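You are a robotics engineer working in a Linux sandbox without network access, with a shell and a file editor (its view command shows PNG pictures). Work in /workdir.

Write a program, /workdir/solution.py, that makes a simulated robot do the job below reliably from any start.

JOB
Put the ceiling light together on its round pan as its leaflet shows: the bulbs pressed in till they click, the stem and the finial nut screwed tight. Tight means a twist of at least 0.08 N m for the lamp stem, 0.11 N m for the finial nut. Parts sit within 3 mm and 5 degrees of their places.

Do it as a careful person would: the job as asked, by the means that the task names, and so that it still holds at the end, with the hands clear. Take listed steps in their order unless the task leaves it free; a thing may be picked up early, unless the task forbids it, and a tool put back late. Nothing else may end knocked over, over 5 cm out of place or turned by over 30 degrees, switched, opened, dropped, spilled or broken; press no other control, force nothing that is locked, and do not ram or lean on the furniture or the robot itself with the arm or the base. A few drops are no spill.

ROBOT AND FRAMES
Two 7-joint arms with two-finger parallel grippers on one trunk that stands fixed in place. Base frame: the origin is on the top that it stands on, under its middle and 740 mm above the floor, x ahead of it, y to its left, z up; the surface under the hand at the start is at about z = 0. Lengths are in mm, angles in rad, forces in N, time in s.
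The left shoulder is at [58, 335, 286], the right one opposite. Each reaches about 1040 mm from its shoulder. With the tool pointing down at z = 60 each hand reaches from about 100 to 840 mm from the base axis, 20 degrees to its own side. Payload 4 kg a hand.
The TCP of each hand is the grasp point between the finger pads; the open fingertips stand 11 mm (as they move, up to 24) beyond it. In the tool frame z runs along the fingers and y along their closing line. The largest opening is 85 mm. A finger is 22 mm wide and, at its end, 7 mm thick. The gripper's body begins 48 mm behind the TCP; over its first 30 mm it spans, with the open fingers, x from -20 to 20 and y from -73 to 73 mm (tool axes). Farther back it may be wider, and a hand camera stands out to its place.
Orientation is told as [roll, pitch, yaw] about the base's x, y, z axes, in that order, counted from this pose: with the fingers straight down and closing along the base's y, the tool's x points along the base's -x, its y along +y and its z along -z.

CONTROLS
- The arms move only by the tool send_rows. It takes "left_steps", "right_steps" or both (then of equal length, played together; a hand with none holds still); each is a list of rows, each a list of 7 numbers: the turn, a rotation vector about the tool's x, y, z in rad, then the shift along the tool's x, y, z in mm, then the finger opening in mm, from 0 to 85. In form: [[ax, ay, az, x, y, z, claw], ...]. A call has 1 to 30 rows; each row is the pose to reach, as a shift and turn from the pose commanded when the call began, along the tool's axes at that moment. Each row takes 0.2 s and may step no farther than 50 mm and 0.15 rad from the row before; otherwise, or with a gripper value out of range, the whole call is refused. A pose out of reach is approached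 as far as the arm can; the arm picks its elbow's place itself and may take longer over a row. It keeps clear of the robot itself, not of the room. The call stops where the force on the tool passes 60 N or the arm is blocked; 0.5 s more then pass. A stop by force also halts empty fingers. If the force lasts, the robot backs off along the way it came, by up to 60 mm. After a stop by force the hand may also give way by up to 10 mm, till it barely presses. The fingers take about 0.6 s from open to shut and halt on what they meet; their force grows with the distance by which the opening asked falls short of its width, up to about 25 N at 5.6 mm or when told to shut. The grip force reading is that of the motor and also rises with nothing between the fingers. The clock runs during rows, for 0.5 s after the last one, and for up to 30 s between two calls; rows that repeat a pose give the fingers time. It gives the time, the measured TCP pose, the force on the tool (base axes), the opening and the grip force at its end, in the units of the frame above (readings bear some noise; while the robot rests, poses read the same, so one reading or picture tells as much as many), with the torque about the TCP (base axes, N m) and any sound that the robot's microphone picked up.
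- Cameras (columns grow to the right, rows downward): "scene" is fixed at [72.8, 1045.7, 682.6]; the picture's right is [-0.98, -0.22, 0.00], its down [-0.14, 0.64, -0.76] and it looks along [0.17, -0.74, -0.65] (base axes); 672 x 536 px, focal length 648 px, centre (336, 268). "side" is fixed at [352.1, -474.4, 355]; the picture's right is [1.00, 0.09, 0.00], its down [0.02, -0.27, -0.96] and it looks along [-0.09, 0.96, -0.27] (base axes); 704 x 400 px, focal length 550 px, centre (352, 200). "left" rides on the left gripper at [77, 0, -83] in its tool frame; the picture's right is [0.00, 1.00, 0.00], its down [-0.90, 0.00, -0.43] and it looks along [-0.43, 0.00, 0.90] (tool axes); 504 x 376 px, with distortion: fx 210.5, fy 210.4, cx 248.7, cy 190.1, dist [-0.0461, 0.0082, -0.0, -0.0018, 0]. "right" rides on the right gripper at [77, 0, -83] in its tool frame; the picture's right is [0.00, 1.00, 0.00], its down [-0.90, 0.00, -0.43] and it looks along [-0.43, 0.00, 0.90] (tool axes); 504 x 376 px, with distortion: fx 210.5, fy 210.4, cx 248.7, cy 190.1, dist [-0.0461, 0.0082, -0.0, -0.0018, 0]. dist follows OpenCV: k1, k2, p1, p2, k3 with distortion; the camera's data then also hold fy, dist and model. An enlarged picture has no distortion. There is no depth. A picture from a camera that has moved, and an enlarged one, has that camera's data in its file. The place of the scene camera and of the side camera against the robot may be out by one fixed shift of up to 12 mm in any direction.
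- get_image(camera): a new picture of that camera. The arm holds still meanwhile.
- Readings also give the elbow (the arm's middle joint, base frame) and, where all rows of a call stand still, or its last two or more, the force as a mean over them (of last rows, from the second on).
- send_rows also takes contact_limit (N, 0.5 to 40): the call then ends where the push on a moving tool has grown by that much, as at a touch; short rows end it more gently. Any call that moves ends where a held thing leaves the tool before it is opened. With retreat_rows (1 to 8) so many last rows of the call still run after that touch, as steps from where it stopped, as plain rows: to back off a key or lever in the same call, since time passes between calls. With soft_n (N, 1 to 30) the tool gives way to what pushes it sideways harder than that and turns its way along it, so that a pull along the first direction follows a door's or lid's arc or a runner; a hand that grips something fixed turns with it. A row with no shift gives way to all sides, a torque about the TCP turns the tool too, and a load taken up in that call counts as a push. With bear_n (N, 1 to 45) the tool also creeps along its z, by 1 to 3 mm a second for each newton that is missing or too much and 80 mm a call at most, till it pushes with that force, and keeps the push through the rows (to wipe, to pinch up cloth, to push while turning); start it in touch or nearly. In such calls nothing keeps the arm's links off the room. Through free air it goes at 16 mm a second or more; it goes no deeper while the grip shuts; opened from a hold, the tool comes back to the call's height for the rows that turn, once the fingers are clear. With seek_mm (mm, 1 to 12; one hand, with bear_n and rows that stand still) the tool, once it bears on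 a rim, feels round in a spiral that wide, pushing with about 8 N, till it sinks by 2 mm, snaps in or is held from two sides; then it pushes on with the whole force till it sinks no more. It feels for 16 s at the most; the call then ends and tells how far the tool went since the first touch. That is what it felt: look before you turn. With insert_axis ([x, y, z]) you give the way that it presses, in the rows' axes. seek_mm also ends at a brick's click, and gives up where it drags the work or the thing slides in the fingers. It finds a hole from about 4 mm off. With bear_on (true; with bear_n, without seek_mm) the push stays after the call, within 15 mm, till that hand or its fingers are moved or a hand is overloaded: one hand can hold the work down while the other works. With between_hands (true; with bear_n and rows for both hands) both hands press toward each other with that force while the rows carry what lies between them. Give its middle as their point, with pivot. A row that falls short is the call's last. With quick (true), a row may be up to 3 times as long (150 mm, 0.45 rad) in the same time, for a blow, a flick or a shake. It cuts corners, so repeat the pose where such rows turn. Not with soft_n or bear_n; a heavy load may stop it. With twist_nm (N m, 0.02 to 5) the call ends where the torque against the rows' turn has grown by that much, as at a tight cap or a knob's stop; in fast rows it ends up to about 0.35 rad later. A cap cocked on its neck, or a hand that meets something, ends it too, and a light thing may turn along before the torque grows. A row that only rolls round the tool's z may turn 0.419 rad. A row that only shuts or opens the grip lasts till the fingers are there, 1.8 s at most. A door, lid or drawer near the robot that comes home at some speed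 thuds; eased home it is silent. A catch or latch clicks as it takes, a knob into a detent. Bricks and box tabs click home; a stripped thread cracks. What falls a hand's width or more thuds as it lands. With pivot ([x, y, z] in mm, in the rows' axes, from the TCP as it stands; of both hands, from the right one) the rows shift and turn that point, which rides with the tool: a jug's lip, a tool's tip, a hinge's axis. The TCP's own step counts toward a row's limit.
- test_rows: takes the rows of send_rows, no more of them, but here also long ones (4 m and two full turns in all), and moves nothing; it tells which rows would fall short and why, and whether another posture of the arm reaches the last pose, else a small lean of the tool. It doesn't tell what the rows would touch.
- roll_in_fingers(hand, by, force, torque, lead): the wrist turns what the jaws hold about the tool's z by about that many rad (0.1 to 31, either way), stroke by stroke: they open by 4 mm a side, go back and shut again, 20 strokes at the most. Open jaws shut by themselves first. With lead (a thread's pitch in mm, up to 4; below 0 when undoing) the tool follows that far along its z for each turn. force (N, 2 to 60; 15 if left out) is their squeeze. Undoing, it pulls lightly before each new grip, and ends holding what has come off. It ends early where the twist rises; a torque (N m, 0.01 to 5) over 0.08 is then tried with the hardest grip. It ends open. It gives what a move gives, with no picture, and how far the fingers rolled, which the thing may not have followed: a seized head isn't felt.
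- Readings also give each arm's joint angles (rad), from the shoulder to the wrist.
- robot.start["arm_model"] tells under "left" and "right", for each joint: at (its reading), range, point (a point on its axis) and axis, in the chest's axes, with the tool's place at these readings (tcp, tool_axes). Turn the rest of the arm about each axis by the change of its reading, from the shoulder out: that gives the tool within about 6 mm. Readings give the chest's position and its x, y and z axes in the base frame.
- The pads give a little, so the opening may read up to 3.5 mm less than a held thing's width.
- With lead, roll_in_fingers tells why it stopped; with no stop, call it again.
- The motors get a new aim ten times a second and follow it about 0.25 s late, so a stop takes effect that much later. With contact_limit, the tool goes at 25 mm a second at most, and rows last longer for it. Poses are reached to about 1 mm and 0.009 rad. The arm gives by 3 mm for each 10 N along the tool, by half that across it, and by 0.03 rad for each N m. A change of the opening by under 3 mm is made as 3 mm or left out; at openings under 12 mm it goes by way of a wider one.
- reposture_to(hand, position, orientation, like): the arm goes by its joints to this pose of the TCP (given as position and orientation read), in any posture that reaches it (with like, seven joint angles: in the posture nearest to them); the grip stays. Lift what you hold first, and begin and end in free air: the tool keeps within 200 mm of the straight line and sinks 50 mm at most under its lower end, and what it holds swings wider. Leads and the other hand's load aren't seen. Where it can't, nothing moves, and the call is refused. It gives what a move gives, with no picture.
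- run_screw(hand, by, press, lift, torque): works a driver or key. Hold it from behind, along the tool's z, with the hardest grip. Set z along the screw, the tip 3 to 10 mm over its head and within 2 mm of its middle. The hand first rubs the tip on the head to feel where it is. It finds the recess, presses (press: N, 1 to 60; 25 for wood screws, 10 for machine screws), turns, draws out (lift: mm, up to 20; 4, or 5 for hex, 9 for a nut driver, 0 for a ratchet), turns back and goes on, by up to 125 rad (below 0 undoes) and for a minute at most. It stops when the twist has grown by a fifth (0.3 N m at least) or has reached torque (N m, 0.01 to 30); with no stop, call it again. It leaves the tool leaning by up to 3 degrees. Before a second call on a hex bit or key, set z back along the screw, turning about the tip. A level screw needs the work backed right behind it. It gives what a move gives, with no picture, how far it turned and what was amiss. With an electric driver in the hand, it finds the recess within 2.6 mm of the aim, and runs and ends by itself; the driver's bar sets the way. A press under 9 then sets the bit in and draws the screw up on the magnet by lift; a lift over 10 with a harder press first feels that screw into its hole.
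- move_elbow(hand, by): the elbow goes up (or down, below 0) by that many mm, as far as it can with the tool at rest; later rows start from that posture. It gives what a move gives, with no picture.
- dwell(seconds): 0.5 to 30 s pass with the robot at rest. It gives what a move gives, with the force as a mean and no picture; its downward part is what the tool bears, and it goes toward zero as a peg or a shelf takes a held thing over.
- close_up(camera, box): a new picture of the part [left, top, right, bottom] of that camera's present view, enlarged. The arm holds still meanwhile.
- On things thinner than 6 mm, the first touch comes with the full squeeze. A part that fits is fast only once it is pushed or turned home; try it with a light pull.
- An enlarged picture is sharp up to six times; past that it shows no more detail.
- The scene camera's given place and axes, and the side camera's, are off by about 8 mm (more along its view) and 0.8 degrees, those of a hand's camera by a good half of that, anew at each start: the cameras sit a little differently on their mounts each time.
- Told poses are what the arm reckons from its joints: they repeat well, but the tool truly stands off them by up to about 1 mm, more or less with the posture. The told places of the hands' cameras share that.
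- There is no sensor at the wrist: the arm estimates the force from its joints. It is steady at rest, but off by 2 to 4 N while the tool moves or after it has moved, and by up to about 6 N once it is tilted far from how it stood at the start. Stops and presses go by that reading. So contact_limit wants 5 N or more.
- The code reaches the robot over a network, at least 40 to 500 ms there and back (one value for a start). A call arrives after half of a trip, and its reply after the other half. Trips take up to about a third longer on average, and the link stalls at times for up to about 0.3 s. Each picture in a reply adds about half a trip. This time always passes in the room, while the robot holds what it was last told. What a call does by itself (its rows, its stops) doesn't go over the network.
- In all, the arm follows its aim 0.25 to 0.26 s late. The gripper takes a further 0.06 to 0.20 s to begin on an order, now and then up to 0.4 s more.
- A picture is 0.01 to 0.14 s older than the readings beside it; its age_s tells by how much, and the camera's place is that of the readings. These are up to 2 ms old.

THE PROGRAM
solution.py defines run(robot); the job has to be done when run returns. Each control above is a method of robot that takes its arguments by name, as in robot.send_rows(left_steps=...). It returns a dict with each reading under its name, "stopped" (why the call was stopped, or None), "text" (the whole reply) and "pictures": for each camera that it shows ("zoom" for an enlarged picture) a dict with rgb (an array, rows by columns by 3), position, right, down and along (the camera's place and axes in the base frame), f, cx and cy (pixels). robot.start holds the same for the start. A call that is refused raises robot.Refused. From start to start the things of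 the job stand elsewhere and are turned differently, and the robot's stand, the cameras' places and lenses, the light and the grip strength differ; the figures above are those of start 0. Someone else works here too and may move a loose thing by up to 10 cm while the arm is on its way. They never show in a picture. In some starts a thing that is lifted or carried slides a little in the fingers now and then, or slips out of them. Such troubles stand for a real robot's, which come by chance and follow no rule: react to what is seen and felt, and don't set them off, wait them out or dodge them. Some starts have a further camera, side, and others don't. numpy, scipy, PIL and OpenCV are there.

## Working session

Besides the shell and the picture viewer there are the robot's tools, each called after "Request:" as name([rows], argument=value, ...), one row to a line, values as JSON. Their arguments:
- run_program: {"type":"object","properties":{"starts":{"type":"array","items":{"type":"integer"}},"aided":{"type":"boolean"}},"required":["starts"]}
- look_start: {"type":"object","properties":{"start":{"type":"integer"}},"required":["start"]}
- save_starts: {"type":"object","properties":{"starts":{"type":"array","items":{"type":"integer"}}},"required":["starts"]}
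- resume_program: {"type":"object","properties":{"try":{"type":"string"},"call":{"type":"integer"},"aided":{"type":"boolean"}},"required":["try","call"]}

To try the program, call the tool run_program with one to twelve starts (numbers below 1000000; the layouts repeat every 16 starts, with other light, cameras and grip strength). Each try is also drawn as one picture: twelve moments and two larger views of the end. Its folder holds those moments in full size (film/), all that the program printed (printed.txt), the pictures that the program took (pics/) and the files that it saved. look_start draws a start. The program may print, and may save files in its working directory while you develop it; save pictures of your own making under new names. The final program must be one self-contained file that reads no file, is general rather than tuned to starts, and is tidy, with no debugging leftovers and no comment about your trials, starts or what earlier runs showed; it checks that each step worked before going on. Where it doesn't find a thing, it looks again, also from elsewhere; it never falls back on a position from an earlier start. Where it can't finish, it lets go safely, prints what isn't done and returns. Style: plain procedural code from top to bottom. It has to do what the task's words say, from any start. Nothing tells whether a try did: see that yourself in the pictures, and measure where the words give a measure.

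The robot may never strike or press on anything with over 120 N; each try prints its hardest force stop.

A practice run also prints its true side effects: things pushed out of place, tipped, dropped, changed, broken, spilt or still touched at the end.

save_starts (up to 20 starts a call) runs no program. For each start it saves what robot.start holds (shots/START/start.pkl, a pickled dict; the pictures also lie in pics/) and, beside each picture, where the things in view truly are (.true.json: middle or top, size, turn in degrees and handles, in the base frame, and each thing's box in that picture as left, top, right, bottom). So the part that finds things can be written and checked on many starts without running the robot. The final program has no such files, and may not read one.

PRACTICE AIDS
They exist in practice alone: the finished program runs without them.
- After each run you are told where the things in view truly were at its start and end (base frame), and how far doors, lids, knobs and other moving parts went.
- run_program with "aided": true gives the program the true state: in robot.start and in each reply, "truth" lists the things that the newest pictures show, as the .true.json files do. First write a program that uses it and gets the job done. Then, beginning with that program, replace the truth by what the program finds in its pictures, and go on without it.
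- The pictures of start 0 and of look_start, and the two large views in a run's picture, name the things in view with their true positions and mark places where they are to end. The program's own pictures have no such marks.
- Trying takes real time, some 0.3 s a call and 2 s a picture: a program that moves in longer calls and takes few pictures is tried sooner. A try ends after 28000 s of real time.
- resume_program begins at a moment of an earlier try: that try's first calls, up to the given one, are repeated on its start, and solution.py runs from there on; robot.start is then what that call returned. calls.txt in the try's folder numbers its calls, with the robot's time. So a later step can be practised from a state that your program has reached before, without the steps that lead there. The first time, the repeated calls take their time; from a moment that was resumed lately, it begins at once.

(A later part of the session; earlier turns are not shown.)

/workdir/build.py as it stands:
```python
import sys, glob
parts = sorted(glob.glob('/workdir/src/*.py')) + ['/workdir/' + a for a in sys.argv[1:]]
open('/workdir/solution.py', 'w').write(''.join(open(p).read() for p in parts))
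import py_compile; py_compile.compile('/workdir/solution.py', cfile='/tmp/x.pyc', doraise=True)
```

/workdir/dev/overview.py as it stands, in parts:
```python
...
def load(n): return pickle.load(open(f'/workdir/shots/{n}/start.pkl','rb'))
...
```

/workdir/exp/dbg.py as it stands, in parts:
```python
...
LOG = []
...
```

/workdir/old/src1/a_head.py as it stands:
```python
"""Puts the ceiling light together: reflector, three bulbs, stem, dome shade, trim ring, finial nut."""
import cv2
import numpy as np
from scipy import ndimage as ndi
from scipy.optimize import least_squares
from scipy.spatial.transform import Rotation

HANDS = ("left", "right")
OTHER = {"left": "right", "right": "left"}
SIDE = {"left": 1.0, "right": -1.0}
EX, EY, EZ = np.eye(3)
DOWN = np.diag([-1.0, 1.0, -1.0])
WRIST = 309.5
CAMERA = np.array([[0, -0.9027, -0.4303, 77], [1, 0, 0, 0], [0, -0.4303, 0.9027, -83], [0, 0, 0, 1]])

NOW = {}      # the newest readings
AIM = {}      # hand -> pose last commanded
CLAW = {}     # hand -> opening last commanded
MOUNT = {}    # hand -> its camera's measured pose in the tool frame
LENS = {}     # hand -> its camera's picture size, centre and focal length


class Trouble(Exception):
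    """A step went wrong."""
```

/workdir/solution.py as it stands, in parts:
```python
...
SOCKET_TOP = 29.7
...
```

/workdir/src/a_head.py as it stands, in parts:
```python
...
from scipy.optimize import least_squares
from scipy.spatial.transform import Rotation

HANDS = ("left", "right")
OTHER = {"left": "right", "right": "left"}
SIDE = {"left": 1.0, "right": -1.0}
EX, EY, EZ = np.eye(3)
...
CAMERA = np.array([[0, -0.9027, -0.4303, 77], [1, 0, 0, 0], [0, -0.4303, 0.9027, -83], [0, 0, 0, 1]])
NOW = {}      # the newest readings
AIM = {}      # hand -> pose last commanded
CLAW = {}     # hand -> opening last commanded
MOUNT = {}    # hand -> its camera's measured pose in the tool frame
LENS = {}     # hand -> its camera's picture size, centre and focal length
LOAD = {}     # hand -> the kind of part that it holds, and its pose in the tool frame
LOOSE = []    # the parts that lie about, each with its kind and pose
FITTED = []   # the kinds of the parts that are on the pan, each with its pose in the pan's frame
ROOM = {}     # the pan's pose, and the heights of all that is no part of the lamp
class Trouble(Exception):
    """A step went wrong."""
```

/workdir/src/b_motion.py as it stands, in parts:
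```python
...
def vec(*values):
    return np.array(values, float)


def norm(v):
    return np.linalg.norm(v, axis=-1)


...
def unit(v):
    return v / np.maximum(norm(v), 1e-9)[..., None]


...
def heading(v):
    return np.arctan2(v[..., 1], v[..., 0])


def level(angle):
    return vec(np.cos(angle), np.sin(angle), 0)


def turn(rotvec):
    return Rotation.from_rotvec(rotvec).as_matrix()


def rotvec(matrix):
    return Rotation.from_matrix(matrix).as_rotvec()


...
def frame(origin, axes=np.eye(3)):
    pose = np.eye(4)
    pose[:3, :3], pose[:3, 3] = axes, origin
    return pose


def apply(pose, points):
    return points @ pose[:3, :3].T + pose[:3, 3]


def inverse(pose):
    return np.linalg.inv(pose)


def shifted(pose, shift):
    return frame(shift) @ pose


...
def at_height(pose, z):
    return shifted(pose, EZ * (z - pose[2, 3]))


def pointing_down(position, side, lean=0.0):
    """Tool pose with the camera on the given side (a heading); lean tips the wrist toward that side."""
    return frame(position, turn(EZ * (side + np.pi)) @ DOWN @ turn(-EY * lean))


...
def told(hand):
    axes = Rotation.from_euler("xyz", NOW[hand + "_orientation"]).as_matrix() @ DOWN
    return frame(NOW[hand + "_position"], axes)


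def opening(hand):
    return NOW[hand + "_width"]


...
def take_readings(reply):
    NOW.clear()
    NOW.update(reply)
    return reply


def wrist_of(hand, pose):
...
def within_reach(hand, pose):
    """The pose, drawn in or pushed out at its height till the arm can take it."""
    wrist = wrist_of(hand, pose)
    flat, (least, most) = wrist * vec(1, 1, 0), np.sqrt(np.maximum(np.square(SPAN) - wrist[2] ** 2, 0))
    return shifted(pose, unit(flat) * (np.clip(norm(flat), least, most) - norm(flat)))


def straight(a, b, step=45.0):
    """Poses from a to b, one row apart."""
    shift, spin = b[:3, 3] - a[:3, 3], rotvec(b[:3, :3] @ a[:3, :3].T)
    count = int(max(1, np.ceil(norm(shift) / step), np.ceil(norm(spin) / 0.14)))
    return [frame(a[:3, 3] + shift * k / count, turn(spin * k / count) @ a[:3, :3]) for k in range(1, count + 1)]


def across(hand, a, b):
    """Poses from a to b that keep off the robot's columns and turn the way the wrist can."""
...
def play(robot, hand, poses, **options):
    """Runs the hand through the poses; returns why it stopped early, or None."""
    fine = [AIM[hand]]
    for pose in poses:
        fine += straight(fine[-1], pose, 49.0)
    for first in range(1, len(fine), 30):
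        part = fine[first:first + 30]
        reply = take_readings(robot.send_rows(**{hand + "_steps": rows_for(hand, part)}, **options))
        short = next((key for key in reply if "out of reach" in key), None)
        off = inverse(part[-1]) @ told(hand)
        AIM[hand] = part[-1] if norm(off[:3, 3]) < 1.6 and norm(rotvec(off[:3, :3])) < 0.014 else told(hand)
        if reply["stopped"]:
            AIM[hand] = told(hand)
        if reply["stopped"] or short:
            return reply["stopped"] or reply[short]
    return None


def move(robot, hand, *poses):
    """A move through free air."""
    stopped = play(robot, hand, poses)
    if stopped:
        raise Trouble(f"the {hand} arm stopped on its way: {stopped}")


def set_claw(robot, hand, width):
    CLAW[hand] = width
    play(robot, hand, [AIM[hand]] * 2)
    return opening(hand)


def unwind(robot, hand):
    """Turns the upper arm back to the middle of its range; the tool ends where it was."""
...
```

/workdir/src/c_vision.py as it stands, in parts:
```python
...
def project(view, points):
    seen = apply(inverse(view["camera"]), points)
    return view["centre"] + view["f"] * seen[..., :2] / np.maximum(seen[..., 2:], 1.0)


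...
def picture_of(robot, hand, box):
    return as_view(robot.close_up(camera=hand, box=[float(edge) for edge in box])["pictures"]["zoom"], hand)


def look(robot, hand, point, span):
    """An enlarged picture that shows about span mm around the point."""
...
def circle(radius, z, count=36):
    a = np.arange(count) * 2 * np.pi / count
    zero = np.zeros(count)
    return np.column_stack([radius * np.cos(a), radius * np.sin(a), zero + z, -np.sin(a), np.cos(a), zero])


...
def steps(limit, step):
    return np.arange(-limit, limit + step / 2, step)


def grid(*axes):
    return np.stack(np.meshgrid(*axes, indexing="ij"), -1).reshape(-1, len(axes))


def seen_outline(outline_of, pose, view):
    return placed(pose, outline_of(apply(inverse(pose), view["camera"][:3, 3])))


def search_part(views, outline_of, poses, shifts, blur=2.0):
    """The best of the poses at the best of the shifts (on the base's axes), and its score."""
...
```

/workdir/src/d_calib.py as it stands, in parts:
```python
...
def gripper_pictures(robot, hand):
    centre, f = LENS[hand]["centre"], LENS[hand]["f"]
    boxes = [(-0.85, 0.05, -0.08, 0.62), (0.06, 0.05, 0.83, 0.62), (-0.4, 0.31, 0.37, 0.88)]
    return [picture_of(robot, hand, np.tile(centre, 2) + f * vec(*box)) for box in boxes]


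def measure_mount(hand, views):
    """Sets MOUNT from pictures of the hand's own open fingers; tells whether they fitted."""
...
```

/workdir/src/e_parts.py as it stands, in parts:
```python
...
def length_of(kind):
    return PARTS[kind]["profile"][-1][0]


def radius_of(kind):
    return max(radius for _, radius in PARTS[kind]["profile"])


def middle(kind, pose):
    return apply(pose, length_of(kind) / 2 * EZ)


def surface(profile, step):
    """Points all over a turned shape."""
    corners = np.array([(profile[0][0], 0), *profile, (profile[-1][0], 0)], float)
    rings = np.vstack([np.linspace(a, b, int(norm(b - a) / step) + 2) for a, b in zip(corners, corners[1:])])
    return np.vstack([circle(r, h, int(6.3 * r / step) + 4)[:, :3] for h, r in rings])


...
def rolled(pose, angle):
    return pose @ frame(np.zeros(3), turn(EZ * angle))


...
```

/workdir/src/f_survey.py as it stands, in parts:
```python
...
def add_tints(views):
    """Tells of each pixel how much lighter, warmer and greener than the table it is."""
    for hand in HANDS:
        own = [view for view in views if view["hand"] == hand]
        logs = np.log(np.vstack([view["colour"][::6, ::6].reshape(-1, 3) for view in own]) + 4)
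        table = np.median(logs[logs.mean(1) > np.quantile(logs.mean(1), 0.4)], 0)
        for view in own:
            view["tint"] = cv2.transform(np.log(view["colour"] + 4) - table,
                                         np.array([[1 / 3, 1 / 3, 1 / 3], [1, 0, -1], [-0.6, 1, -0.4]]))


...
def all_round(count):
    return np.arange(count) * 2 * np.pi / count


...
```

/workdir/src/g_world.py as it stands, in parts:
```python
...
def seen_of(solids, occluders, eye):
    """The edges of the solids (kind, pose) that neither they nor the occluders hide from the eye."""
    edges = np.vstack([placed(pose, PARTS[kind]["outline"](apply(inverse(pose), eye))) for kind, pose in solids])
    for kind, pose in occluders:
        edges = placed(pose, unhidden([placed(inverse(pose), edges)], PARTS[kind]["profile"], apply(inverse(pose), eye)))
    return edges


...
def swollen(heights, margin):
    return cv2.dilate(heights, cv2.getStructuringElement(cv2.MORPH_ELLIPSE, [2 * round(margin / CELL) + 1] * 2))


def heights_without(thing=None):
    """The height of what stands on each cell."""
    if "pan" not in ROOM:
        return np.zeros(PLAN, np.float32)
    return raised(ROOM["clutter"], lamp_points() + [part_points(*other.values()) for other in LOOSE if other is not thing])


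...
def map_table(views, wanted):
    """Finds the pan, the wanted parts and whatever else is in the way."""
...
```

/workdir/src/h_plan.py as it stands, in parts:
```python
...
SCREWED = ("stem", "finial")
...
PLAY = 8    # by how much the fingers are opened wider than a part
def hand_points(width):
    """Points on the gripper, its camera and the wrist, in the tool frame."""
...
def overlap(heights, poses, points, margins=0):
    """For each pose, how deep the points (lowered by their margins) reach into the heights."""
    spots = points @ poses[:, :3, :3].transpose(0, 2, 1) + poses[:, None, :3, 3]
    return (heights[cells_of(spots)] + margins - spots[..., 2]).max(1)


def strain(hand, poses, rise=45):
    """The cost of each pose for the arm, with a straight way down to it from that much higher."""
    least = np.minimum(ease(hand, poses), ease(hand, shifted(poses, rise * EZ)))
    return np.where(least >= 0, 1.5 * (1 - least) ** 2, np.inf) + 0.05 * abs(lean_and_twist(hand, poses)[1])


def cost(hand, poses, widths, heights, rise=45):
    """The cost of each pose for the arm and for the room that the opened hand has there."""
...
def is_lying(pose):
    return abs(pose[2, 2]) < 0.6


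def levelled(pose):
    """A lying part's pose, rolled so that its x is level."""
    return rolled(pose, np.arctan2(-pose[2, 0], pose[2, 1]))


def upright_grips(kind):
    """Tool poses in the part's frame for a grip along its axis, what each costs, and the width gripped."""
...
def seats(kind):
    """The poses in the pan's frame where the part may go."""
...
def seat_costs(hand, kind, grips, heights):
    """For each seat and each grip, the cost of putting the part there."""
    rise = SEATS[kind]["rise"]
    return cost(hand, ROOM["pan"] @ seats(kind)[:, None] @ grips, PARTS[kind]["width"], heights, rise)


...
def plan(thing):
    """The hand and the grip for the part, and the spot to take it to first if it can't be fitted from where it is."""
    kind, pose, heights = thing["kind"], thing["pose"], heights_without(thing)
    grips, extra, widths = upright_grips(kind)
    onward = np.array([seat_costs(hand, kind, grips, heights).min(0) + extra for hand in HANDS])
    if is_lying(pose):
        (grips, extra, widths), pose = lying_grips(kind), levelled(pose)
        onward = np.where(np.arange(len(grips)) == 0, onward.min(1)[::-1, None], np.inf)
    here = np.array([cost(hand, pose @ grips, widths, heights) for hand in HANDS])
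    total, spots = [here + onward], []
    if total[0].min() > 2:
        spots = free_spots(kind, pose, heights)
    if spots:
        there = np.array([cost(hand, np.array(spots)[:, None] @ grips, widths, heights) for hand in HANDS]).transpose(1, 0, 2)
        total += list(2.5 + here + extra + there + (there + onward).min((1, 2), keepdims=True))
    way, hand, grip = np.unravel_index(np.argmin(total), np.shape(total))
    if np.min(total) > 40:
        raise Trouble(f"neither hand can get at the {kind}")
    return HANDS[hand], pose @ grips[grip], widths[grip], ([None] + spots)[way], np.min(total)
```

```bash
cd /workdir && grep -h "roll\|contact_limit" runs/015_start3/log.txt runs/018_start3/log.txt runs/014_start3/log.txt runs/017_start3/log.txt | cut -c1-520; cat runs/011_start3/log.txt | cut -c1-260 | tail -22; python3 - <<'E'
import pickle
s = pickle.load(open('/workdir/shots/0/start.pkl','rb')); print(s.keys()); print({k:v for k,v in s['pictures']['left'].items() if k!='rgb'})
E
```

```text
   126.3 play{'contact_limit': 6} l [472.6, 0.7, 88.6] [0.003, 0.0, 1.147] w 40.4 g 0.1 F [0.5, 0.6, 1.0] Tz -0.07 q [-0.2, 1.5, 0.2, 0.9, 1.2] el 592  
   157.3 play{'contact_limit': 6} l [305.6, 9.2, 102.1] [-0.002, -0.002, 2.241] w 22.4 g 28.0 F [0.1, -0.5, 1.1] Tz 0.0 q [-0.2, 1.9, 0.2, 0.7, -0.2] el 651 stopped in row 2 (left hand): the force on the tool changed by as much as was asked; the commanded pose now lies on the row's line, as far along as the tool got 
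   205.0 roll l [304.8, 9.8, 99.5] [-0.002, -0.012, -0.33] w 34.0 g 0.1 F [0.0, -1.3, -0.2] Tz 0.06 q [-0.9, 1.9, 0.7, 0.9, 1.8] el 608  {'fingers rolled': 12.008, 'strokes': 5}
   245.4 roll l [305.7, 10.1, 98.4] [-0.004, -0.012, 0.054] w 33.2 g 0.3 F [-0.1, 0.6, -0.5] Tz -0.01 q [-0.8, 1.9, 0.7, 0.8, 1.5] el 618 the twist at the wrist rose to the torque asked for {'fingers rolled': 6.388, 'strokes': 4}
   258.0 roll l [305.6, 10.1, 98.3] [-0.002, -0.012, -0.051] w 32.4 g 0.1 F [-0.1, -1.6, -0.1] Tz 0.08 q [-0.8, 1.9, 0.7, 0.8, 1.6] el 616 the twist at the wrist rose to the torque asked for {'fingers rolled': 0.035, 'strokes': 2}
fingers rolled: 0.035
   303.9 play{'contact_limit': 6} l [375.7, 160.7, 25.6] [0.0, -0.007, 2.592] w 33.6 g 0.2 F [0.4, 0.2, 0.0] Tz -0.01 q [-0.2, 2.1, 0.3, 0.4, -0.2] el 625  
   323.4 play{'contact_limit': 6} r [379.2, -37.8, 254.1] [-0.003, 0.793, -1.569] w 40.0 g 0.0 F [-0.6, -2.4, -0.7] Tz -0.05 q [-0.7, 2.1, -0.8, 0.7, 1.9] el 683  
   344.2 play{'contact_limit': 6} r [305.3, 10.9, 174.5] [-0.005, 0.002, -2.438] w 26.4 g 27.3 F [1.6, -2.9, 2.2] Tz 0.13 q [-0.3, 1.8, 0.1, 0.9, -0.4] el 669 stopped in row 1 (right hand): the force on the tool changed by as much as was asked; the commanded pose now lies on the row's line, as far along as the tool got 
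   394.8 roll r [304.1, 9.0, 171.6] [-0.003, -0.005, 1.269] w 39.2 g 0.0 F [-0.3, -3.3, -0.4] Tz 0.01 q [0.7, 1.8, -0.3, 1.0, -2.5] el 661  {'fingers rolled': 12.008, 'strokes': 5}
   455.4 roll r [304.0, 8.7, 170.7] [-0.017, 0.006, 1.834] w 39.2 g 0.1 F [0.2, -2.3, 1.5] Tz 0.06 q [0.7, 1.8, -0.4, 1.0, -1.9] el 659  {'fingers rolled': 12.008, 'strokes': 5}
   498.9 roll r [304.0, 8.5, 170.5] [-0.025, 0.004, 1.787] w 39.2 g 0.0 F [0.1, -0.9, 1.4] Tz 0.03 q [0.8, 1.9, -0.4, 1.0, -1.9] el 656 the twist at the wrist rose to the torque asked for {'fingers rolled': 6.737, 'strokes': 5}
   97.4 play{'contact_limit': 6} l [262.1, 9.1, 81.5] [-0.002, 0.011, 1.597] w 20.8 g 27.9 F [-1.5, 0.6, 1.8] Tz 0.09 q [-0.2, 2.1, 0.1, 0.6, 0.4] el 652 stopped in row 1 (left hand): the force on the tool changed by as much as was asked; the commanded pose now lies on the row's line, as far along as the tool got 
   261.5 play{'contact_limit': 6} l [382.9, 291.1, 122.0] [-0.002, 0.003, 2.237] w 54.8 g 0.0 F [-0.2, 0.7, -0.2] Tz -0.02 q [-0.2, 2.2, 0.1, 0.6, 0.7] el 683  
   272.9 play{'contact_limit': 6} l [304.6, 10.3, 129.8] [-0.002, 0.009, 2.24] w 38.8 g 27.3 F [0.1, -0.8, -2.1] Tz 0.0 q [-0.4, 1.9, 0.3, 0.8, -0.3] el 658 stopped in row 2 (left hand): the force on the tool changed by as much as was asked; the commanded pose now lies on the row's line, as far along as the tool got 
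   284.0 play{'contact_limit': 6} l [476.6, 119.4, 21.6] [0.005, 0.005, 0.939] w 52.4 g 0.0 F [0.7, -0.2, 0.4] Tz 0.02 q [-0.6, 1.8, 0.6, 0.7, 1.2] el 565  
   294.8 play{'contact_limit': 6} l [305.1, 11.2, 152.7] [0.005, 0.005, 2.239] w 41.6 g 27.5 F [0.2, -0.2, 0.0] Tz -0.05 q [-0.4, 1.9, 0.2, 0.9, -0.2] el 666 stopped in row 1 (left hand): the force on the tool changed by as much as was asked; the commanded pose now lies on the row's line, as far along as the tool got 
held2 ([305.05, 10.39, 44.22], [0.14, 0.14, -89.29]) 0.8
fix ([-0.31, 3.03, -11.58], [-0.19, 0.02, -0.64])
   31.0 play l [304.1, 10.9, 66.8] [-0.004, 0.004, 1.396] w 28.8 g 27.6 F [0.8, -0.6, -0.7] Tz 0.08 q [-0.4, 2.0, 0.4, 0.6, 0.4] el 629  
   33.4 play{'contact_limit': 8} l [304.8, 10.4, 41.8] [-0.002, 0.004, 1.398] w 28.8 g 27.6 F [-0.5, -0.3, 0.2] Tz -0.02 q [-0.4, 2.0, 0.5, 0.6, 0.4] el 615 stopped in row 1 (left hand): the force on the tool changed by as much as was asked; the commanded pose
reflector at ([304.69, 9.91, 7.99], [-0.04, -0.13, -90.47])
   35.0 play l [304.9, 10.4, 41.8] [-0.002, 0.004, 1.398] w 40.4 g 0.0 F [-0.4, 0.1, 0.0] Tz -0.04 q [-0.4, 2.0, 0.5, 0.6, 0.4] el 615  
   36.0 play l [304.9, 11.3, 111.5] [-0.004, 0.004, 1.398] w 40.8 g 0.1 F [-0.4, 0.6, -0.7] Tz -0.12 q [-0.5, 1.9, 0.4, 0.8, 0.5] el 648  
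   37.5 play l [305.3, 10.2, 111.5] [-0.002, 0.004, 1.398] w 85.2 g 0.0 F [-0.4, 0.8, -0.6] Tz 0.02 q [-0.5, 1.9, 0.4, 0.8, 0.5] el 648  
after ([304.76, 10.08, 7.65], [0.11, 0.09, -90.29]) 0.84
pan2 ([305.02, 10.16, -0.71], [-0.03, -0.01, -89.93]) 0.87
   49.5 play l [480.4, 200.5, 188.9] [-0.002, -0.001, -1.576] w 84.8 g 0.0 F [-0.2, -0.2, 0.3] Tz 0.07 q [0.2, 1.7, -0.1, 1.0, -1.8] el 667  
   58.6 play r [328.6, -22.1, 229.0] [3.126, 1.118, 1.56] w 85.2 g 0.0 F [-1.3, 0.8, 0.3] Tz -0.47 q [-1.1, 2.2, -0.8, 0.5, 3.0] el 96  {'the right forearm leant on something, up to 13 N': ''}
   64.9 play l [331.3, 250.7, 199.4] [-0.002, -0.002, 1.569] w 85.2 g 0.2 F [1.8, -0.1, 0.5] Tz 0.02 q [-0.4, 2.1, 0.1, 0.9, 1.2] el 704  
   65.9 play l [331.4, 250.6, 199.3] [0.0, -0.002, 1.571] w 85.2 g 0.1 F [1.8, 0.0, 0.5] Tz 0.04 q [-0.4, 2.1, 0.1, 0.9, 1.2] el 704  
   67.7 play l [331.4, 250.6, 199.3] [0.0, -0.002, 1.571] w 85.2 g 0.0 F [1.8, -0.1, 0.5] Tz 0.01 q [-0.4, 2.1, 0.1, 0.9, 1.2] el 704  
   69.2 play l [331.4, 250.6, 199.3] [0.0, -0.002, 1.571] w 50.0 g 0.1 F [1.8, -0.1, 0.6] Tz 0.02 q [-0.4, 2.1, 0.1, 0.9, 1.2] el 704  
   70.9 play l [331.4, 250.6, 199.3] [0.0, -0.002, 1.571] w 50.0 g 0.0 F [1.8, -0.1, 0.6] Tz 0.01 q [-0.4, 2.1, 0.1, 0.9, 1.2] el 704  
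   72.4 play l [331.4, 250.6, 199.3] [0.0, -0.002, 1.571] w 28.0 g 0.1 F [1.8, -0.1, 0.6] Tz 0.03 q [-0.4, 2.1, 0.1, 0.9, 1.2] el 704  
   74.2 play l [331.4, 250.6, 199.3] [0.0, -0.002, 1.571] w 28.0 g 0.0 F [1.8, -0.1, 0.6] Tz 0.0 q [-0.4, 2.1, 0.1, 0.9, 1.2] el 704  
   75.7 play l [331.4, 250.6, 199.3] [0.0, -0.002, 1.571] w 0.0 g 22.1 F [1.8, -0.1, 0.5] Tz 0.02 q [-0.4, 2.1, 0.1, 0.9, 1.2] el 704  
   79.9 play l [330.8, 251.0, 199.5] [0.005, -0.003, 3.138] w 0.0 g 22.1 F [-0.3, -0.4, 0.7] Tz -0.04 q [-0.2, 2.2, 0.0, 0.9, -0.3] el 705  
   81.4 play l [330.9, 251.0, 199.4] [0.005, -0.003, 3.138] w 28.0 g 0.1 F [-0.3, -0.4, 0.6] Tz -0.05 q [-0.2, 2.2, 0.0, 0.9, -0.3] el 705  
dict_keys(['stopped', 'text', 't', 'left_position', 'left_orientation', 'left_ft_force', 'left_ft_torque', 'left_width', 'left_gripper_force', 'left_joint angles', 'left_elbow', 'right_position', 'right_orientation', 'right_ft_force', 'right_ft_torque', 'right_width', 'right_gripper_force', 'right_joint angles', 'right_elbow', 'chest position', 'chest axes', 'pictures', 'arm_model'])
{'position': array([376. , 600.5, 353.4]), 'right': array([-1.6e-03,  1.0e+00,  1.0e-04]), 'down': array([0.9029, 0.0013, 0.4301]), 'along': array([ 4.301e-01,  9.000e-04, -9.029e-01]), 'f': 210.5, 'cx': 248.7, 'cy': 190.1, 'fy': 210.4, 'dist': array([-0.0461,  0.0082, -0.    , -0.0018,  0.    ]), 'model': 'radial', 'age_s': 0.015}
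```

```bash
cd /workdir && python3 - <<'E'
p='/workdir/src/b_motion.py'; s=open(p).read()
s=s.replace('''    NOW.clear()
    NOW.update(reply)
    return reply
''','''    NOW.clear()
    NOW.update(reply)
    HEARD.append(str(reply.get("heard")))
    return reply
''')
s=s.replace('''        if reply["stopped"]:
            AIM[hand] = told(hand)
        if reply["stopped"] or short:
''','''        if reply["stopped"]:
            AIM[hand] = told(hand)
        if hand in LOAD and opening(hand) < LOAD[hand]["width"] - 7:
            raise Trouble(f"the {LOAD.pop(hand)['kind']} slipped out of the {hand} hand")
        if reply["stopped"] or short:
''')
s=s.replace('''def set_claw(''','''def feel(robot, hand, goal, limit=6):
    """Goes slowly to the goal or to a touch; returns how far short it is."""
    play(robot, hand, straight(AIM[hand], goal, 3.0), contact_limit=limit)
    return norm(AIM[hand][:3, 3] - goal[:3, 3])


def set_claw(''')
open(p,'w').write(s)
p='/workdir/src/a_head.py'; s=open(p).read()
s=s.replace('''AIM = {} ''','''HEARD = []    # the sounds of each call
AIM = {} ''').replace("the kind of part that it holds, and its pose in the tool frame","the part that it holds: kind, pose in the tool frame, width between the pads")
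open(p,'w').write(s)
E
cat > src/i_steps.py <<'E'


# ---------------------------------------------------------------- getting about

def travel(robot, hand, goal):
    """Up, across and down to the goal, high enough to clear all that stands on the way."""
    start, points = AIM[hand], hand_points(CLAW[hand])
    if hand in LOAD:
        points = np.vstack([points, apply(LOAD[hand]["pose"], surface(PARTS[LOAD[hand]["kind"]]["profile"], 12))])
    way = np.array([at_height(pose, 0) for pose in [start] + across(hand, start, goal)])
    needed = overlap(swollen(np.maximum(heights_without(), 100), 24), way, points).max() + 25
    z = max(start[2, 3], goal[2, 3], min(needed, 330))
    way = straight(start, at_height(start, z)) + [at_height(pose, z) for pose in way[1:]]
    move(robot, hand, *[within_reach(hand, pose) for pose in way])
    if abs(NOW[hand + "_joint angles"][2]) > 1.0:
        move(robot, hand, within_reach(hand, at_height(goal, max(z, 300))))
        unwind(robot, hand)
    move(robot, hand, *[within_reach(hand, pose) for pose in straight(AIM[hand], goal)])


def park(robot, hand):
    rest = pointing_down(vec(260, 700 * SIDE[hand], 330), 0.9 * SIDE[hand])
    if norm(AIM[hand][:3, 3] - rest[:3, 3]) > 20:
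        travel(robot, hand, rest)


def aim_at(view, pose):
    """The pose to command so that the tool, which stood as the view tells, comes to the given pose."""
    return pose @ inverse(view["tool"]) @ AIM[view["hand"]]


def calibrate(robot, hand):
    for x, y in ((440, 200), (380, 330), (400, 50), (330, 480)):
        travel(robot, hand, pointing_down(vec(x, y * SIDE[hand], 270), 0.0, -0.55))
        if measure_mount(hand, gripper_pictures(robot, hand)):
            return park(robot, hand)
    raise Trouble(f"the {hand} camera couldn't make out its own fingers")


def survey(robot, shift):
    """Pictures of the whole table, taken by the empty hands."""
    views, hands = [], [hand for hand in HANDS if hand not in LOAD]
    for hand in HANDS:
        park(robot, hand)
    for hand in hands:
        ys = [680, 450, 225, 0, -225][:5 if len(hands) == 1 else 4 if hand == "left" else 3]
        for x, y in [(230, y) for y in ys] + [(480, y) for y in ys[::-1]]:
            travel(robot, hand, pointing_down(vec(x, y * SIDE[hand], 300) + shift, 0.0))
            views += [picture_of(robot, hand, box) for box in ((0, 0, 292, 218), (212, 0, 504, 218))]
        park(robot, hand)
    add_tints(views)
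    return views


# ---------------------------------------------------------------- close looks

def look_at(robot, hand, kind, pose):
    if kind == "dome":
        return look(robot, hand, apply(pose, length_of(kind) * EZ), 70)
    return look(robot, hand, middle(kind, pose), 20 + 1.2 * max(2 * radius_of(kind), length_of(kind) * (kind != "stem" or 0.7)))


def turned_about(pose, about, spin):
    return about @ frame(np.zeros(3), turn(spin)) @ inverse(about) @ pose


def sight_part(robot, hand, kind, pose):
    """The pose of a part that rests near the given one, from a close look, and the view."""
    view, outline_of, about = look_at(robot, hand, kind, pose), PARTS[kind]["outline"], frame(middle(kind, pose))
    if is_lying(pose):
        starts = [turned_about(pose, about, EZ * (end + a)) for end in (0, np.pi) for a in steps(0.2, 0.05)]
    else:
        starts = [rolled(pose, a) for a in steps(0.1 * (kind == "reflector"), 0.025)]
    pose, _ = search_part([view], outline_of, starts, grid(steps(8, 0.8), steps(8, 0.8), [0]), 3.0)
    if is_lying(pose):
        about, shift, spin = levelled(pose) @ frame(length_of(kind) / 2 * EZ), (2, 1.5, 2), (0.03, 0.05, 0)
    else:
        about, shift, spin = frame(middle(kind, pose)), (2, 2, 1.5), (0.004, 0.004, 0.03)
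    pose, share = fit_part([view], outline_of, pose, about, shift, spin)
    if share < 0.3:
        raise Trouble(f"the {kind} isn't where it was")
    return pose, view


def sight_load(robot, hand, viewer=None, rolls=(0,)):
    """Measures where the held part sits in the fingers; returns the view."""
    load, tool = LOAD[hand], told(hand)
    view = look_at(robot, viewer or hand, load["kind"], tool @ load["pose"])
    tool = tool if viewer else view["tool"]
    pose, outline_of = tool @ load["pose"], PARTS[load["kind"]]["outline"]
    along = unit(np.cross(np.cross(tool[:3, 1], pose[:3, 2]), tool[:3, 1]))
    pads = frame(apply(tool, 12 * EZ), np.array([np.cross(tool[:3, 1], along), tool[:3, 1], along]).T)
    starts = [turned_about(rolled(pose, roll), pads, a * EY) for roll in rolls for a in steps(0.16, 0.04)]
    shifts = grid(steps(6, 0.75), steps(3 * bool(viewer), 0.75), steps(6, 0.75)) @ pads[:3, :3].T
    slid, _ = search_part([view], outline_of, starts, shifts, 3.0)
    spread = (1.5, 1.5 if viewer else 0.3, 1.5), (0.004, 0.02, 0.05)
    fits = [fit_part([view], outline_of, start, pads, *spread) for start in (pose, slid)]
    pose, share = fits[int(fits[1][1] > fits[0][1] + 0.04)]
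    if share < 0.25:
        raise Trouble(f"the {load['kind']} can't be made out in the {hand} hand")
    load["pose"] = inverse(tool) @ pose
    return view


def sight_lamp(robot, hand, spot):
    """Measures the pan's pose, most exactly about the spot (in the pan's frame)."""
    pan, solids = ROOM["pan"], [("pan", np.eye(4))] + FITTED
    hiding = FITTED + [(LOAD[hand]["kind"], inverse(pan) @ told(hand) @ LOAD[hand]["pose"])] if hand in LOAD else FITTED
    views = [look(robot, hand, apply(pan, 0.6 * spot[2] * EZ), 230), look(robot, hand, apply(pan, spot), 110 - spot[2] / 2)]
    pan, _ = search_part(views[:1], lambda eye: seen_of(solids, hiding, eye), [rolled(pan, a) for a in steps(0.15, 0.025)],
                         grid(steps(10, 1), steps(10, 1), [0]))
    pan, share = fit_part(views[:1], lambda eye: seen_of(solids, hiding, eye), pan, pan, (2, 2, 1), (0.002, 0.002, 0.03), (4, 3, 2))
    if share < 0.3:
        raise Trouble("the lamp isn't where it was")
    solids = [(kind, seat) for kind, seat in solids if kind in ("pan", "stem")]
    ROOM["pan"], _ = fit_part(views, lambda eye: seen_of(solids, hiding, eye), pan, pan, (1, 1, 0.5), (0.002, 0.002, 0.01), (6, 4, 3, 2))


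# ---------------------------------------------------------------- taking and putting

def grip(robot, hand, kind, pose, width):
    """Shuts the fingers on the part, whose pose in the tool frame is given."""
    if not -5 < set_claw(robot, hand, 0) - width < 3:
        set_claw(robot, hand, min(85, width + 2 * PLAY))
        raise Trouble(f"the {hand} hand didn't get hold of the {kind}")
    LOAD[hand] = {"kind": kind, "pose": pose, "width": opening(hand)}


def let_go(robot, hand, away):
    set_claw(robot, hand, min(85, LOAD.pop(hand)["width"] + PLAY + 1))
    move(robot, hand, *[within_reach(hand, pose) for pose in straight(AIM[hand], shifted(AIM[hand], away))])


def pick(robot, kind):
    """Takes up a part of that kind; returns the hand, and the spot to take it to first, if any."""
    for _ in range(3):
        plans = [(plan(thing), thing) for thing in LOOSE if thing["kind"] == kind]
        if not plans:
            raise Trouble(f"no {kind} was seen")
        (total, hand, hold, width, spot), thing = min(plans, key=lambda item: item[0][0])
        if total > 30:
            raise Trouble(f"neither hand can get at the {kind}")
        park(robot, OTHER[hand])
        set_claw(robot, hand, width + PLAY)
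        travel(robot, hand, shifted(levelled(thing["pose"]) @ hold, 70 * EZ))
        before = thing["pose"]
        thing["pose"], view = sight_part(robot, hand, kind, before)
        if norm(thing["pose"][:3, 3] - before[:3, 3]) < 6:
            break
    else:
        raise Trouble(f"the {kind} doesn't keep its place")
    goal = aim_at(view, levelled(thing["pose"]) @ hold)
    move(robot, hand, within_reach(hand, shifted(goal, 65 * EZ)))
    short = feel(robot, hand, goal)
    if short > 4:
        raise Trouble(f"the {hand} hand met something on its way down to the {kind}")
    grip(robot, hand, kind, inverse(shifted(levelled(thing["pose"]) @ hold, short * EZ)) @ thing["pose"], width)
    LOOSE[:] = [other for other in LOOSE if other is not thing]
    move(robot, hand, shifted(AIM[hand], 45 * EZ))
    return hand, spot


def put_down(robot, hand, spot):
    kind, goal = LOAD[hand]["kind"], spot @ inverse(LOAD[hand]["pose"])
    travel(robot, hand, shifted(goal, 20 * EZ))
    feel(robot, hand, shifted(goal, -10 * EZ))
    let_go(robot, hand, 60 * EZ)
    LOOSE.append({"kind": kind, "pose": spot})


def hand_over(robot, giver):
    """Passes a part that was picked up lying to the other hand, which takes it along its axis."""
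    taker, kind = OTHER[giver], LOAD[giver]["kind"]
    travel(robot, giver, pointing_down(vec(380, 0, 240), SIDE[giver] * np.pi / 2, np.pi / 4))
    tool = sight_load(robot, giver, rolls=all_round(48)[:24 if kind == "bulb" else 1])["tool"]
    held, (grips, extra, widths) = tool @ LOAD[giver]["pose"], upright_grips(kind)
    grips = shifted(grips, max(0, apply(inverse(held), apply(tool, 14 * EZ))[2] + 13 - PARTS[kind]["floor"]) * EZ)
    body = hand_points(widths[0] + 14)
    gaps = cKDTree(apply(tool, hand_points(widths[0]))).query([apply(pose, body[body[:, 2] < -10]) for pose in held @ grips])[0]
    total = seat_costs(taker, kind, grips, heights_without()).min(0) + extra + np.clip(20 - gaps.min(1), 0, None) / 2
    total += strain(taker, held @ grips, 0) + strain(taker, shifted(held @ grips, 70 * held[:3, 2]), 0)
    hold = grips[np.argmin(total + 0.2 * abs((held @ grips)[:, :3, 1] @ tool[:3, 1]))]
    set_claw(robot, taker, widths[0] + 14)
    travel(robot, taker, shifted(held @ hold, 70 * held[:3, 2]))
    view, outline_of = look_at(robot, taker, kind, held), PARTS[kind]["outline"]
    seen, _ = search_part([view], outline_of, [held], grid(steps(5, 0.5), steps(5, 0.5), [0]) @ view["camera"][:3, :3].T, 3.0)
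    seen, share = fit_part([view], outline_of, seen, seen @ frame(length_of(kind) / 2 * EZ), (1, 1, 1), (0.01, 0.01, 0))
    if share < 0.25:
        raise Trouble(f"the {taker} camera can't make out the {kind}")
    goal = aim_at(view, seen @ hold)
    move(robot, taker, shifted(goal, 35 * held[:3, 2]))
    short = feel(robot, taker, goal)
    if short > 4:
        raise Trouble(f"the hands didn't meet at the {kind}")
    grip(robot, taker, kind, inverse(shifted(hold, short * EZ)), widths[0])
    let_go(robot, giver, -60 * tool[:3, 2])
    sight_load(robot, taker, giver, rolls=steps(0.3 * (kind == "bulb"), 0.1))
    park(robot, giver)
    return taker


def set_on_lamp(robot, hand):
    """Lowers the held part to its seat till it touches; returns the seat and how far above it the part is."""
    load = LOAD[hand]
    kind, way = load["kind"], SEATS[load["kind"]]
    totals = seat_costs(hand, kind, inverse(load["pose"])[None], heights_without())[:, 0]
    seat = seats(kind)[totals.argmin()]

    def tool_at(z):
        return ROOM["pan"] @ at_height(seat, z) @ inverse(load["pose"])

    lookouts = np.array([shifted(tool_at(way["look"]), aside * tool_at(0)[:3, 1]) for aside in (way["aside"], -way["aside"])])
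    travel(robot, hand, lookouts[np.argmin(cost(hand, lookouts, load["width"], heights_without(), 0))])
    sight_lamp(robot, hand, at_height(seat, 140 if way["entry"] > 100 else SOCKET_TOP)[:3, 3])
    if way["aside"]:
        travel(robot, hand, tool_at(way["look"]))
    view = sight_load(robot, hand)
    above, under = aim_at(view, tool_at(way["entry"] + 8)), aim_at(view, tool_at(way["z"] - 6))
    move(robot, hand, within_reach(hand, at_height(above, AIM[hand][2, 3])), above)
    return seat, feel(robot, hand, under) - 6


def press_home(robot, hand):
    for limit in (18, 26):
        if "snap" not in HEARD:
            feel(robot, hand, shifted(AIM[hand], -9 * EZ), limit)
    return "snap" in HEARD


def screw_tight(robot, hand, torque):
    """Screws the part that stands on its thread; tells whether the twist rose to the torque."""
    start = told(hand)
    axis = ROOM["pan"][:3, 3] + AIM[hand][:3, 3] - start[:3, 3]
    del LOAD[hand]
    for _ in range(4):
        reply = take_readings(robot.roll_in_fingers(hand=hand, by=12.0, force=20, torque=torque, lead=1.5))
        AIM[hand], CLAW[hand] = told(hand), opening(hand)
        if reply["stopped"]:
            return "torque asked" in reply["stopped"]
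        move(robot, hand, pointing_down(vec(*axis[:2], AIM[hand][2, 3]), heading(AIM[hand][:3, 0])))
    return False


def fit_load(robot, hand):
    """Puts the held part in its place on the lamp and makes sure of it."""
    kind = LOAD[hand]["kind"]
    HEARD.clear()
    seat, high = set_on_lamp(robot, hand)
    if high > (6 if kind == "ring" else 3.5):
        raise Trouble(f"the {kind} didn't go down into its place")
    if kind == "bulb" and not press_home(robot, hand):
        raise Trouble("the bulb didn't click")
    if kind in SCREWED:
        if not screw_tight(robot, hand, {"stem": 0.15, "finial": 0.18}[kind]):
            raise Trouble(f"the {kind} didn't come tight")
        seat = at_height(seat, {"stem": 16, "finial": 134}[kind])
        move(robot, hand, within_reach(hand, shifted(AIM[hand], 70 * EZ)))
    else:
        let_go(robot, hand, 70 * EZ)
    pose, _ = sight_part(robot, hand, kind, ROOM["pan"] @ seat)
    if norm(pose[:3, 3] - apply(ROOM["pan"], seat[:3, 3])) > 3:
        LOOSE.append({"kind": kind, "pose": pose})
        raise Trouble(f"the {kind} isn't seated")
    FITTED.append((kind, seat))


def fetch(robot, kind):
    """Gets a part of that kind into the hand that will fit it."""
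    for _ in range(4):
        hand, spot = pick(robot, kind)
        if spot is None:
            return hand_over(robot, hand) if abs(LOAD[hand]["pose"][2, 2]) < 0.4 else hand
        put_down(robot, hand, spot)
    raise Trouble(f"the {kind} can't be brought within reach")
E
cat > src/j_run.py <<'E'


# ---------------------------------------------------------------- the job

ORDER = ["reflector", "bulb", "bulb", "bulb", "stem", "dome", "ring", "finial"]


def begin(robot):
    take_readings(robot.start)
    for hand in HANDS:
        picture = robot.start["pictures"][hand]
        AIM[hand], CLAW[hand], MOUNT[hand] = told(hand), 85.0, CAMERA
        LENS[hand] = {"size": vec(*picture["rgb"].shape[1::-1]), "centre": vec(picture["cx"], picture["cy"]), "f": picture["f"]}


def run(robot):
    begin(robot)
    for hand in HANDS:
        park(robot, hand)
    for hand in HANDS:
        calibrate(robot, hand)
    map_table(survey(robot, np.zeros(3)), ORDER)
    for kind in ORDER:
        fit_load(robot, fetch(robot, kind))
    for hand in HANDS:
        park(robot, hand)
E
python3 - <<'E'
p='/workdir/src/h_plan.py'; s=open(p).read()
s=s.replace('''    """A lying part's pose, rolled so that its x is level."""
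    return rolled(pose, np.arctan2(-pose[2, 0], pose[2, 1]))''','''    """The pose; if the part lies, rolled so that its x is level."""
    return rolled(pose, np.arctan2(-pose[2, 0], pose[2, 1])) if is_lying(pose) else pose''')
s=s.replace('''    if np.min(total) > 40:
        raise Trouble(f"neither hand can get at the {kind}")
    return HANDS[hand], pose @ grips[grip], widths[grip], ([None] + spots)[way], np.min(total)''','''    return np.min(total), HANDS[hand], grips[grip], widths[grip], ([None] + spots)[way]''')
s=s.replace('"""The hand and the grip for the part, and the spot to take it to first if it can\'t be fitted from where it is."""','"""The cost, hand, grip and width for taking the part, and the spot to put it first if it can\'t be fitted from there."""')
open(p,'w').write(s)
p='/workdir/src/a_head.py'; s=open(p).read()
s=s.replace("from scipy.spatial.transform","from scipy.spatial import cKDTree\nfrom scipy.spatial.transform")
open(p,'w').write(s)
p='/workdir/src/f_survey.py'; s=open(p).read()
s=s.replace('''    for hand in HANDS:
        own = [view''','''    for hand in {view["hand"] for view in views}:
        own = [view''')
open(p,'w').write(s)
E
cat > exp/trace.py <<'E'


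# ======== tracing for practice runs
import pickle, time, traceback, copy
OUT = open('log.txt', 'a', buffering=1); LOG = []; CALLS = [0]; DEPTH = []
def log(*a): print(*a, file=OUT)
def P(pose): return f"{np.round(pose[:3, 3], 1).tolist()} {np.round(np.degrees(rotvec(pose[:3, :3])), 1).tolist()}"
class Spy:
    def __init__(self, robot): self.robot = robot; self.start = robot.start
    def __getattr__(self, name):
        fn = getattr(self.robot, name)
        if not callable(fn): return fn
        def call(**kw):
            CALLS[0] += 1; r = fn(**kw)
            if name != 'close_up':
                h = kw.get('hand') or ('left' if 'left_steps' in kw else 'right')
                extra = {k: v for k, v in r.items() if not k.startswith(('left_', 'right_', 'chest', 'truth', 'pictures', 'text', 'stopped')) and k != 't'}
                opt = {k: v for k, v in kw.items() if k in ('contact_limit', 'bear_n', 'seek_mm')}
                log(f"   #{CALLS[0]} {r['t']} {name[:4]}{opt or ''} {h[0]} {r[h + '_position']} {np.round(r[h + '_orientation'], 2).tolist()} w{r[h + '_width']} F{r[h + '_ft_force']} q3 {r[h + '_joint angles'][2]:.1f} q7 {r[h + '_joint angles'][6]:.1f}", (r['stopped'] or '').replace('; the commanded pose now lies on the row\'s line, as far along as the tool got', '').replace('the force on the tool changed by as much as was asked', 'touch'), extra or '')
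            return r
        return call
_as_view = as_view
def as_view(picture, hand): return dict(_as_view(picture, hand), picture=picture, call=CALLS[0])
_fit_part = fit_part
def fit_part(views, outline_of, pose, *a, **k):
    out, share = _fit_part(views, outline_of, pose, *a, **k)
    if DEPTH and DEPTH[-1] in ('sight_part', 'sight_load', 'sight_lamp', 'hand_over'):
        name = f"f{views[-1]['call']:03d}_{len(LOG):03d}_{DEPTH[-1]}"; v = views[-1]
        im = np.ascontiguousarray(v['picture']['rgb'].copy())
        for u in project(v, seen_outline(outline_of, out, v)[:, :3]):
            if abs(u).max() < 5000: cv2.circle(im, tuple(np.round(u).astype(int)), 1, (255, 0, 0), -1)
        cv2.imwrite(name + '.jpg', im[..., ::-1])
        LOG.append(dict(name=name, pics=[v['picture'] for v in views], hand=v['hand'], mount=MOUNT[v['hand']], start=pose, pose=out, share=share, tools={h: told(h) for h in HANDS}, load=copy.deepcopy(LOAD), fitted=list(FITTED), pan=ROOM['pan']))
        log(f"      fit {name} share {share:.2f} {P(out)} moved {np.round(out[:3, 3] - pose[:3, 3], 1).tolist()}")
    return out, share
def state(): return copy.deepcopy(dict(AIM=AIM, CLAW=CLAW, MOUNT=MOUNT, LENS=LENS, LOAD=LOAD, LOOSE=LOOSE, FITTED=FITTED, ROOM=ROOM))
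STATES = {}
def traced_call(name):
    fn = globals()[name]
    def call(*a, **k):
        words = [x for x in a if isinstance(x, str)]
        if name in ('pick', 'hand_over', 'fit_load', 'put_down', 'recover', 'shift_pan'): log(f"== {name} {words} after call {CALLS[0]}"); STATES[CALLS[0]] = state()
        DEPTH.append(name); t0 = time.process_time()
        try: out = fn(*a, **k)
        except Trouble as e:
            if not getattr(e, 'told', 0): log(f"!! TROUBLE in {name}: {e}"); e.told = 1
            raise
        finally: DEPTH.pop()
        if name == 'plan': log(f"   plan {a[0]['kind']} {P(a[0]['pose'])}: cost {out[0]:.2f} {out[1]} width {out[3]} spot {None if out[4] is None else np.round(out[4][:2, 3])}")
        if name == 'measure_mount': log('   mount', words, out, P(inverse(CAMERA) @ MOUNT[a[0]]))
        if name == 'map_table': log('   MAP pan', P(ROOM['pan']), *[f"\n      {t['kind']} {np.round(middle(*t.values()), 1).tolist()}" for t in LOOSE])
        if name == 'sight_load': log('      rel', P(LOAD[a[1]]['pose']))
        if name == 'set_on_lamp': log(f'   high {out[1]:.1f}')
        if name == 'survey':
            SURVEYS.append([dict(pic=v['picture'], hand=v['hand'], mount=MOUNT[v['hand']]) for v in out])
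        return out
    globals()[name] = call
SURVEYS = []
for _n in ('pick', 'hand_over', 'fit_load', 'put_down', 'plan', 'measure_mount', 'map_table', 'sight_part', 'sight_load', 'sight_lamp', 'set_on_lamp', 'survey', 'recover', 'shift_pan', 'find_pan'):
    if _n in globals(): traced_call(_n)
_run = run
def run(robot):
    try: _run(Spy(robot))
    except Exception: log(traceback.format_exc()); print('CRASH', traceback.format_exc()[-300:])
    finally: pickle.dump(dict(fits=LOG, states=STATES, surveys=SURVEYS), open('log.pkl', 'wb'))
E
python3 build.py exp/trace.py
```

```text
(no output)
```

Request:
run_program(starts=[34,40])

```text
start 34: the program ran to its end; ended at 273 s after 122 calls; force stops 0; side effects: none; picture: runs/021_start34/film.png
truly, at the start (base frame, mm): lamp pan middle [227.0, 103.0, 15.0], turned 10.0 degrees; reflector middle [209.0, -188.0, 20.0], turned 179.0 degrees; dome shade middle [276.0, 356.0, 59.0], turned 154.0 degrees; trim ring middle [430.0, 359.0, 4.0], turned 88.0 degrees; light bulb middle [412.0, -280.0, 11.0], turned 81.0 degrees; light bulb middle [508.0, -245.0, 11.0], turned 19.0 degrees; light bulb middle [430.0, -220.0, 11.0], turned 137.0 degrees; lamp stem middle [442.0, 30.0, 68.0], turned -94.0 degrees; finial nut middle [410.0, 124.0, 13.0], turned -22.0 degrees; leaflet middle [619.0, 110.0, 133.0], turned -90.0 degrees; bulb block middle [420.0, -90.0, 9.0], turned -90.0 degrees; stem block middle [442.0, 30.0, 13.0], turned -94.0 degrees; sign post middle [355.0, -320.0, 47.0], turned -90.0 degrees; ball cap middle [270.0, -325.0, 18.0], turned -90.0 degrees; zero tile middle [359.0, -408.0, 38.0], turned -90.0 degrees
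truly, at the end (base frame, mm): lamp pan middle [227.0, 103.0, 15.0], turned 10.0 degrees; reflector middle [227.0, 102.0, 28.0], turned 9.0 degrees; dome shade middle [276.0, 356.0, 59.0], turned 154.0 degrees; trim ring middle [430.0, 359.0, 4.0], turned 88.0 degrees; light bulb middle [412.0, -280.0, 11.0], turned 81.0 degrees; light bulb middle [508.0, -245.0, 11.0], turned 19.0 degrees; light bulb middle [430.0, -220.0, 11.0], turned 137.0 degrees; lamp stem middle [442.0, 30.0, 68.0], turned -94.0 degrees; finial nut middle [410.0, 124.0, 13.0], turned -22.0 degrees; sign post middle [355.0, -320.0, 47.0], turned -90.0 degrees; bulb block middle [420.0, -90.0, 9.0], turned -90.0 degrees; zero tile middle [359.0, -408.0, 38.0], turned -90.0 degrees; ball cap middle [270.0, -325.0, 18.0], turned -90.0 degrees; nine tile middle [359.0, -460.0, 38.0], turned -90.0 degrees; stem block middle [442.0, 30.0, 13.0], turned -94.0 degrees; leaflet middle [619.0, 110.0, 133.0], turned -90.0 degrees
CRASH  = pick(robot, kind)
                 ~~~~^^^^^^^^^^^^^
  File "solution.py", line 1291, in call
    try: out = fn(*a, **k)
               ~~^^^^^^^^^
  File "solution.py", line 1098, in pick
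    raise Trouble(f"the {kind} doesn't keep its place")
<run_path>.Trouble: the bulb doesn't keep its place

start 40: the program ran to its end; ended at 238 s after 124 calls; force stops 0; side effects: none; picture: runs/021_start40/film.png
truly, at the start (base frame, mm): lamp pan middle [263.0, 149.0, 15.0], turned -89.0 degrees; dome shade middle [276.0, 365.0, 59.0], turned -173.0 degrees; trim ring middle [472.0, 382.0, 4.0], turned 91.0 degrees; light bulb middle [333.0, -242.0, 11.0], turned -156.0 degrees; light bulb middle [467.0, -255.0, 11.0], turned -67.0 degrees; light bulb middle [290.0, -80.0, 11.0], turned 24.0 degrees; lamp stem middle [444.0, 40.0, 68.0], turned -85.0 degrees; finial nut middle [449.0, 277.0, 13.0], turned -38.0 degrees; leaflet middle [614.0, 58.0, 133.0], turned -90.0 degrees; bulb block middle [420.0, -90.0, 9.0], turned -90.0 degrees; stem block middle [444.0, 40.0, 13.0], turned -85.0 degrees; sign post middle [355.0, -320.0, 47.0], turned -90.0 degrees; ball cap middle [270.0, -325.0, 18.0], turned -90.0 degrees; zero tile middle [359.0, -408.0, 38.0], turned -90.0 degrees
truly, at the end (base frame, mm): lamp pan middle [263.0, 149.0, 15.0], turned -89.0 degrees; reflector middle [263.0, 148.0, 28.0], turned -89.0 degrees; dome shade middle [278.0, 370.0, 59.0], turned -173.0 degrees; trim ring middle [472.0, 382.0, 4.0], turned 91.0 degrees; light bulb middle [333.0, -242.0, 11.0], turned -156.0 degrees; light bulb middle [467.0, -255.0, 11.0], turned -67.0 degrees; light bulb middle [290.0, -80.0, 11.0], turned 24.0 degrees; lamp stem middle [444.0, 40.0, 68.0], turned -85.0 degrees; finial nut middle [449.0, 277.0, 13.0], turned -38.0 degrees; bulb block middle [420.0, -90.0, 9.0], turned -90.0 degrees; stem block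 middle [444.0, 40.0, 13.0], turned -85.0 degrees; sign post middle [355.0, -320.0, 47.0], turned -90.0 degrees; ball cap middle [270.0, -325.0, 18.0], turned -90.0 degrees; leaflet middle [614.0, 58.0, 133.0], turned -90.0 degrees; zero tile middle [359.0, -408.0, 38.0], turned -90.0 degrees; nine tile middle [359.0, -460.0, 38.0], turned -90.0 degrees
CRASH  = pick(robot, kind)
                 ~~~~^^^^^^^^^^^^^
  File "solution.py", line 1291, in call
    try: out = fn(*a, **k)
               ~~^^^^^^^^^
  File "solution.py", line 1098, in pick
    raise Trouble(f"the {kind} doesn't keep its place")
<run_path>.Trouble: the bulb doesn't keep its place
```

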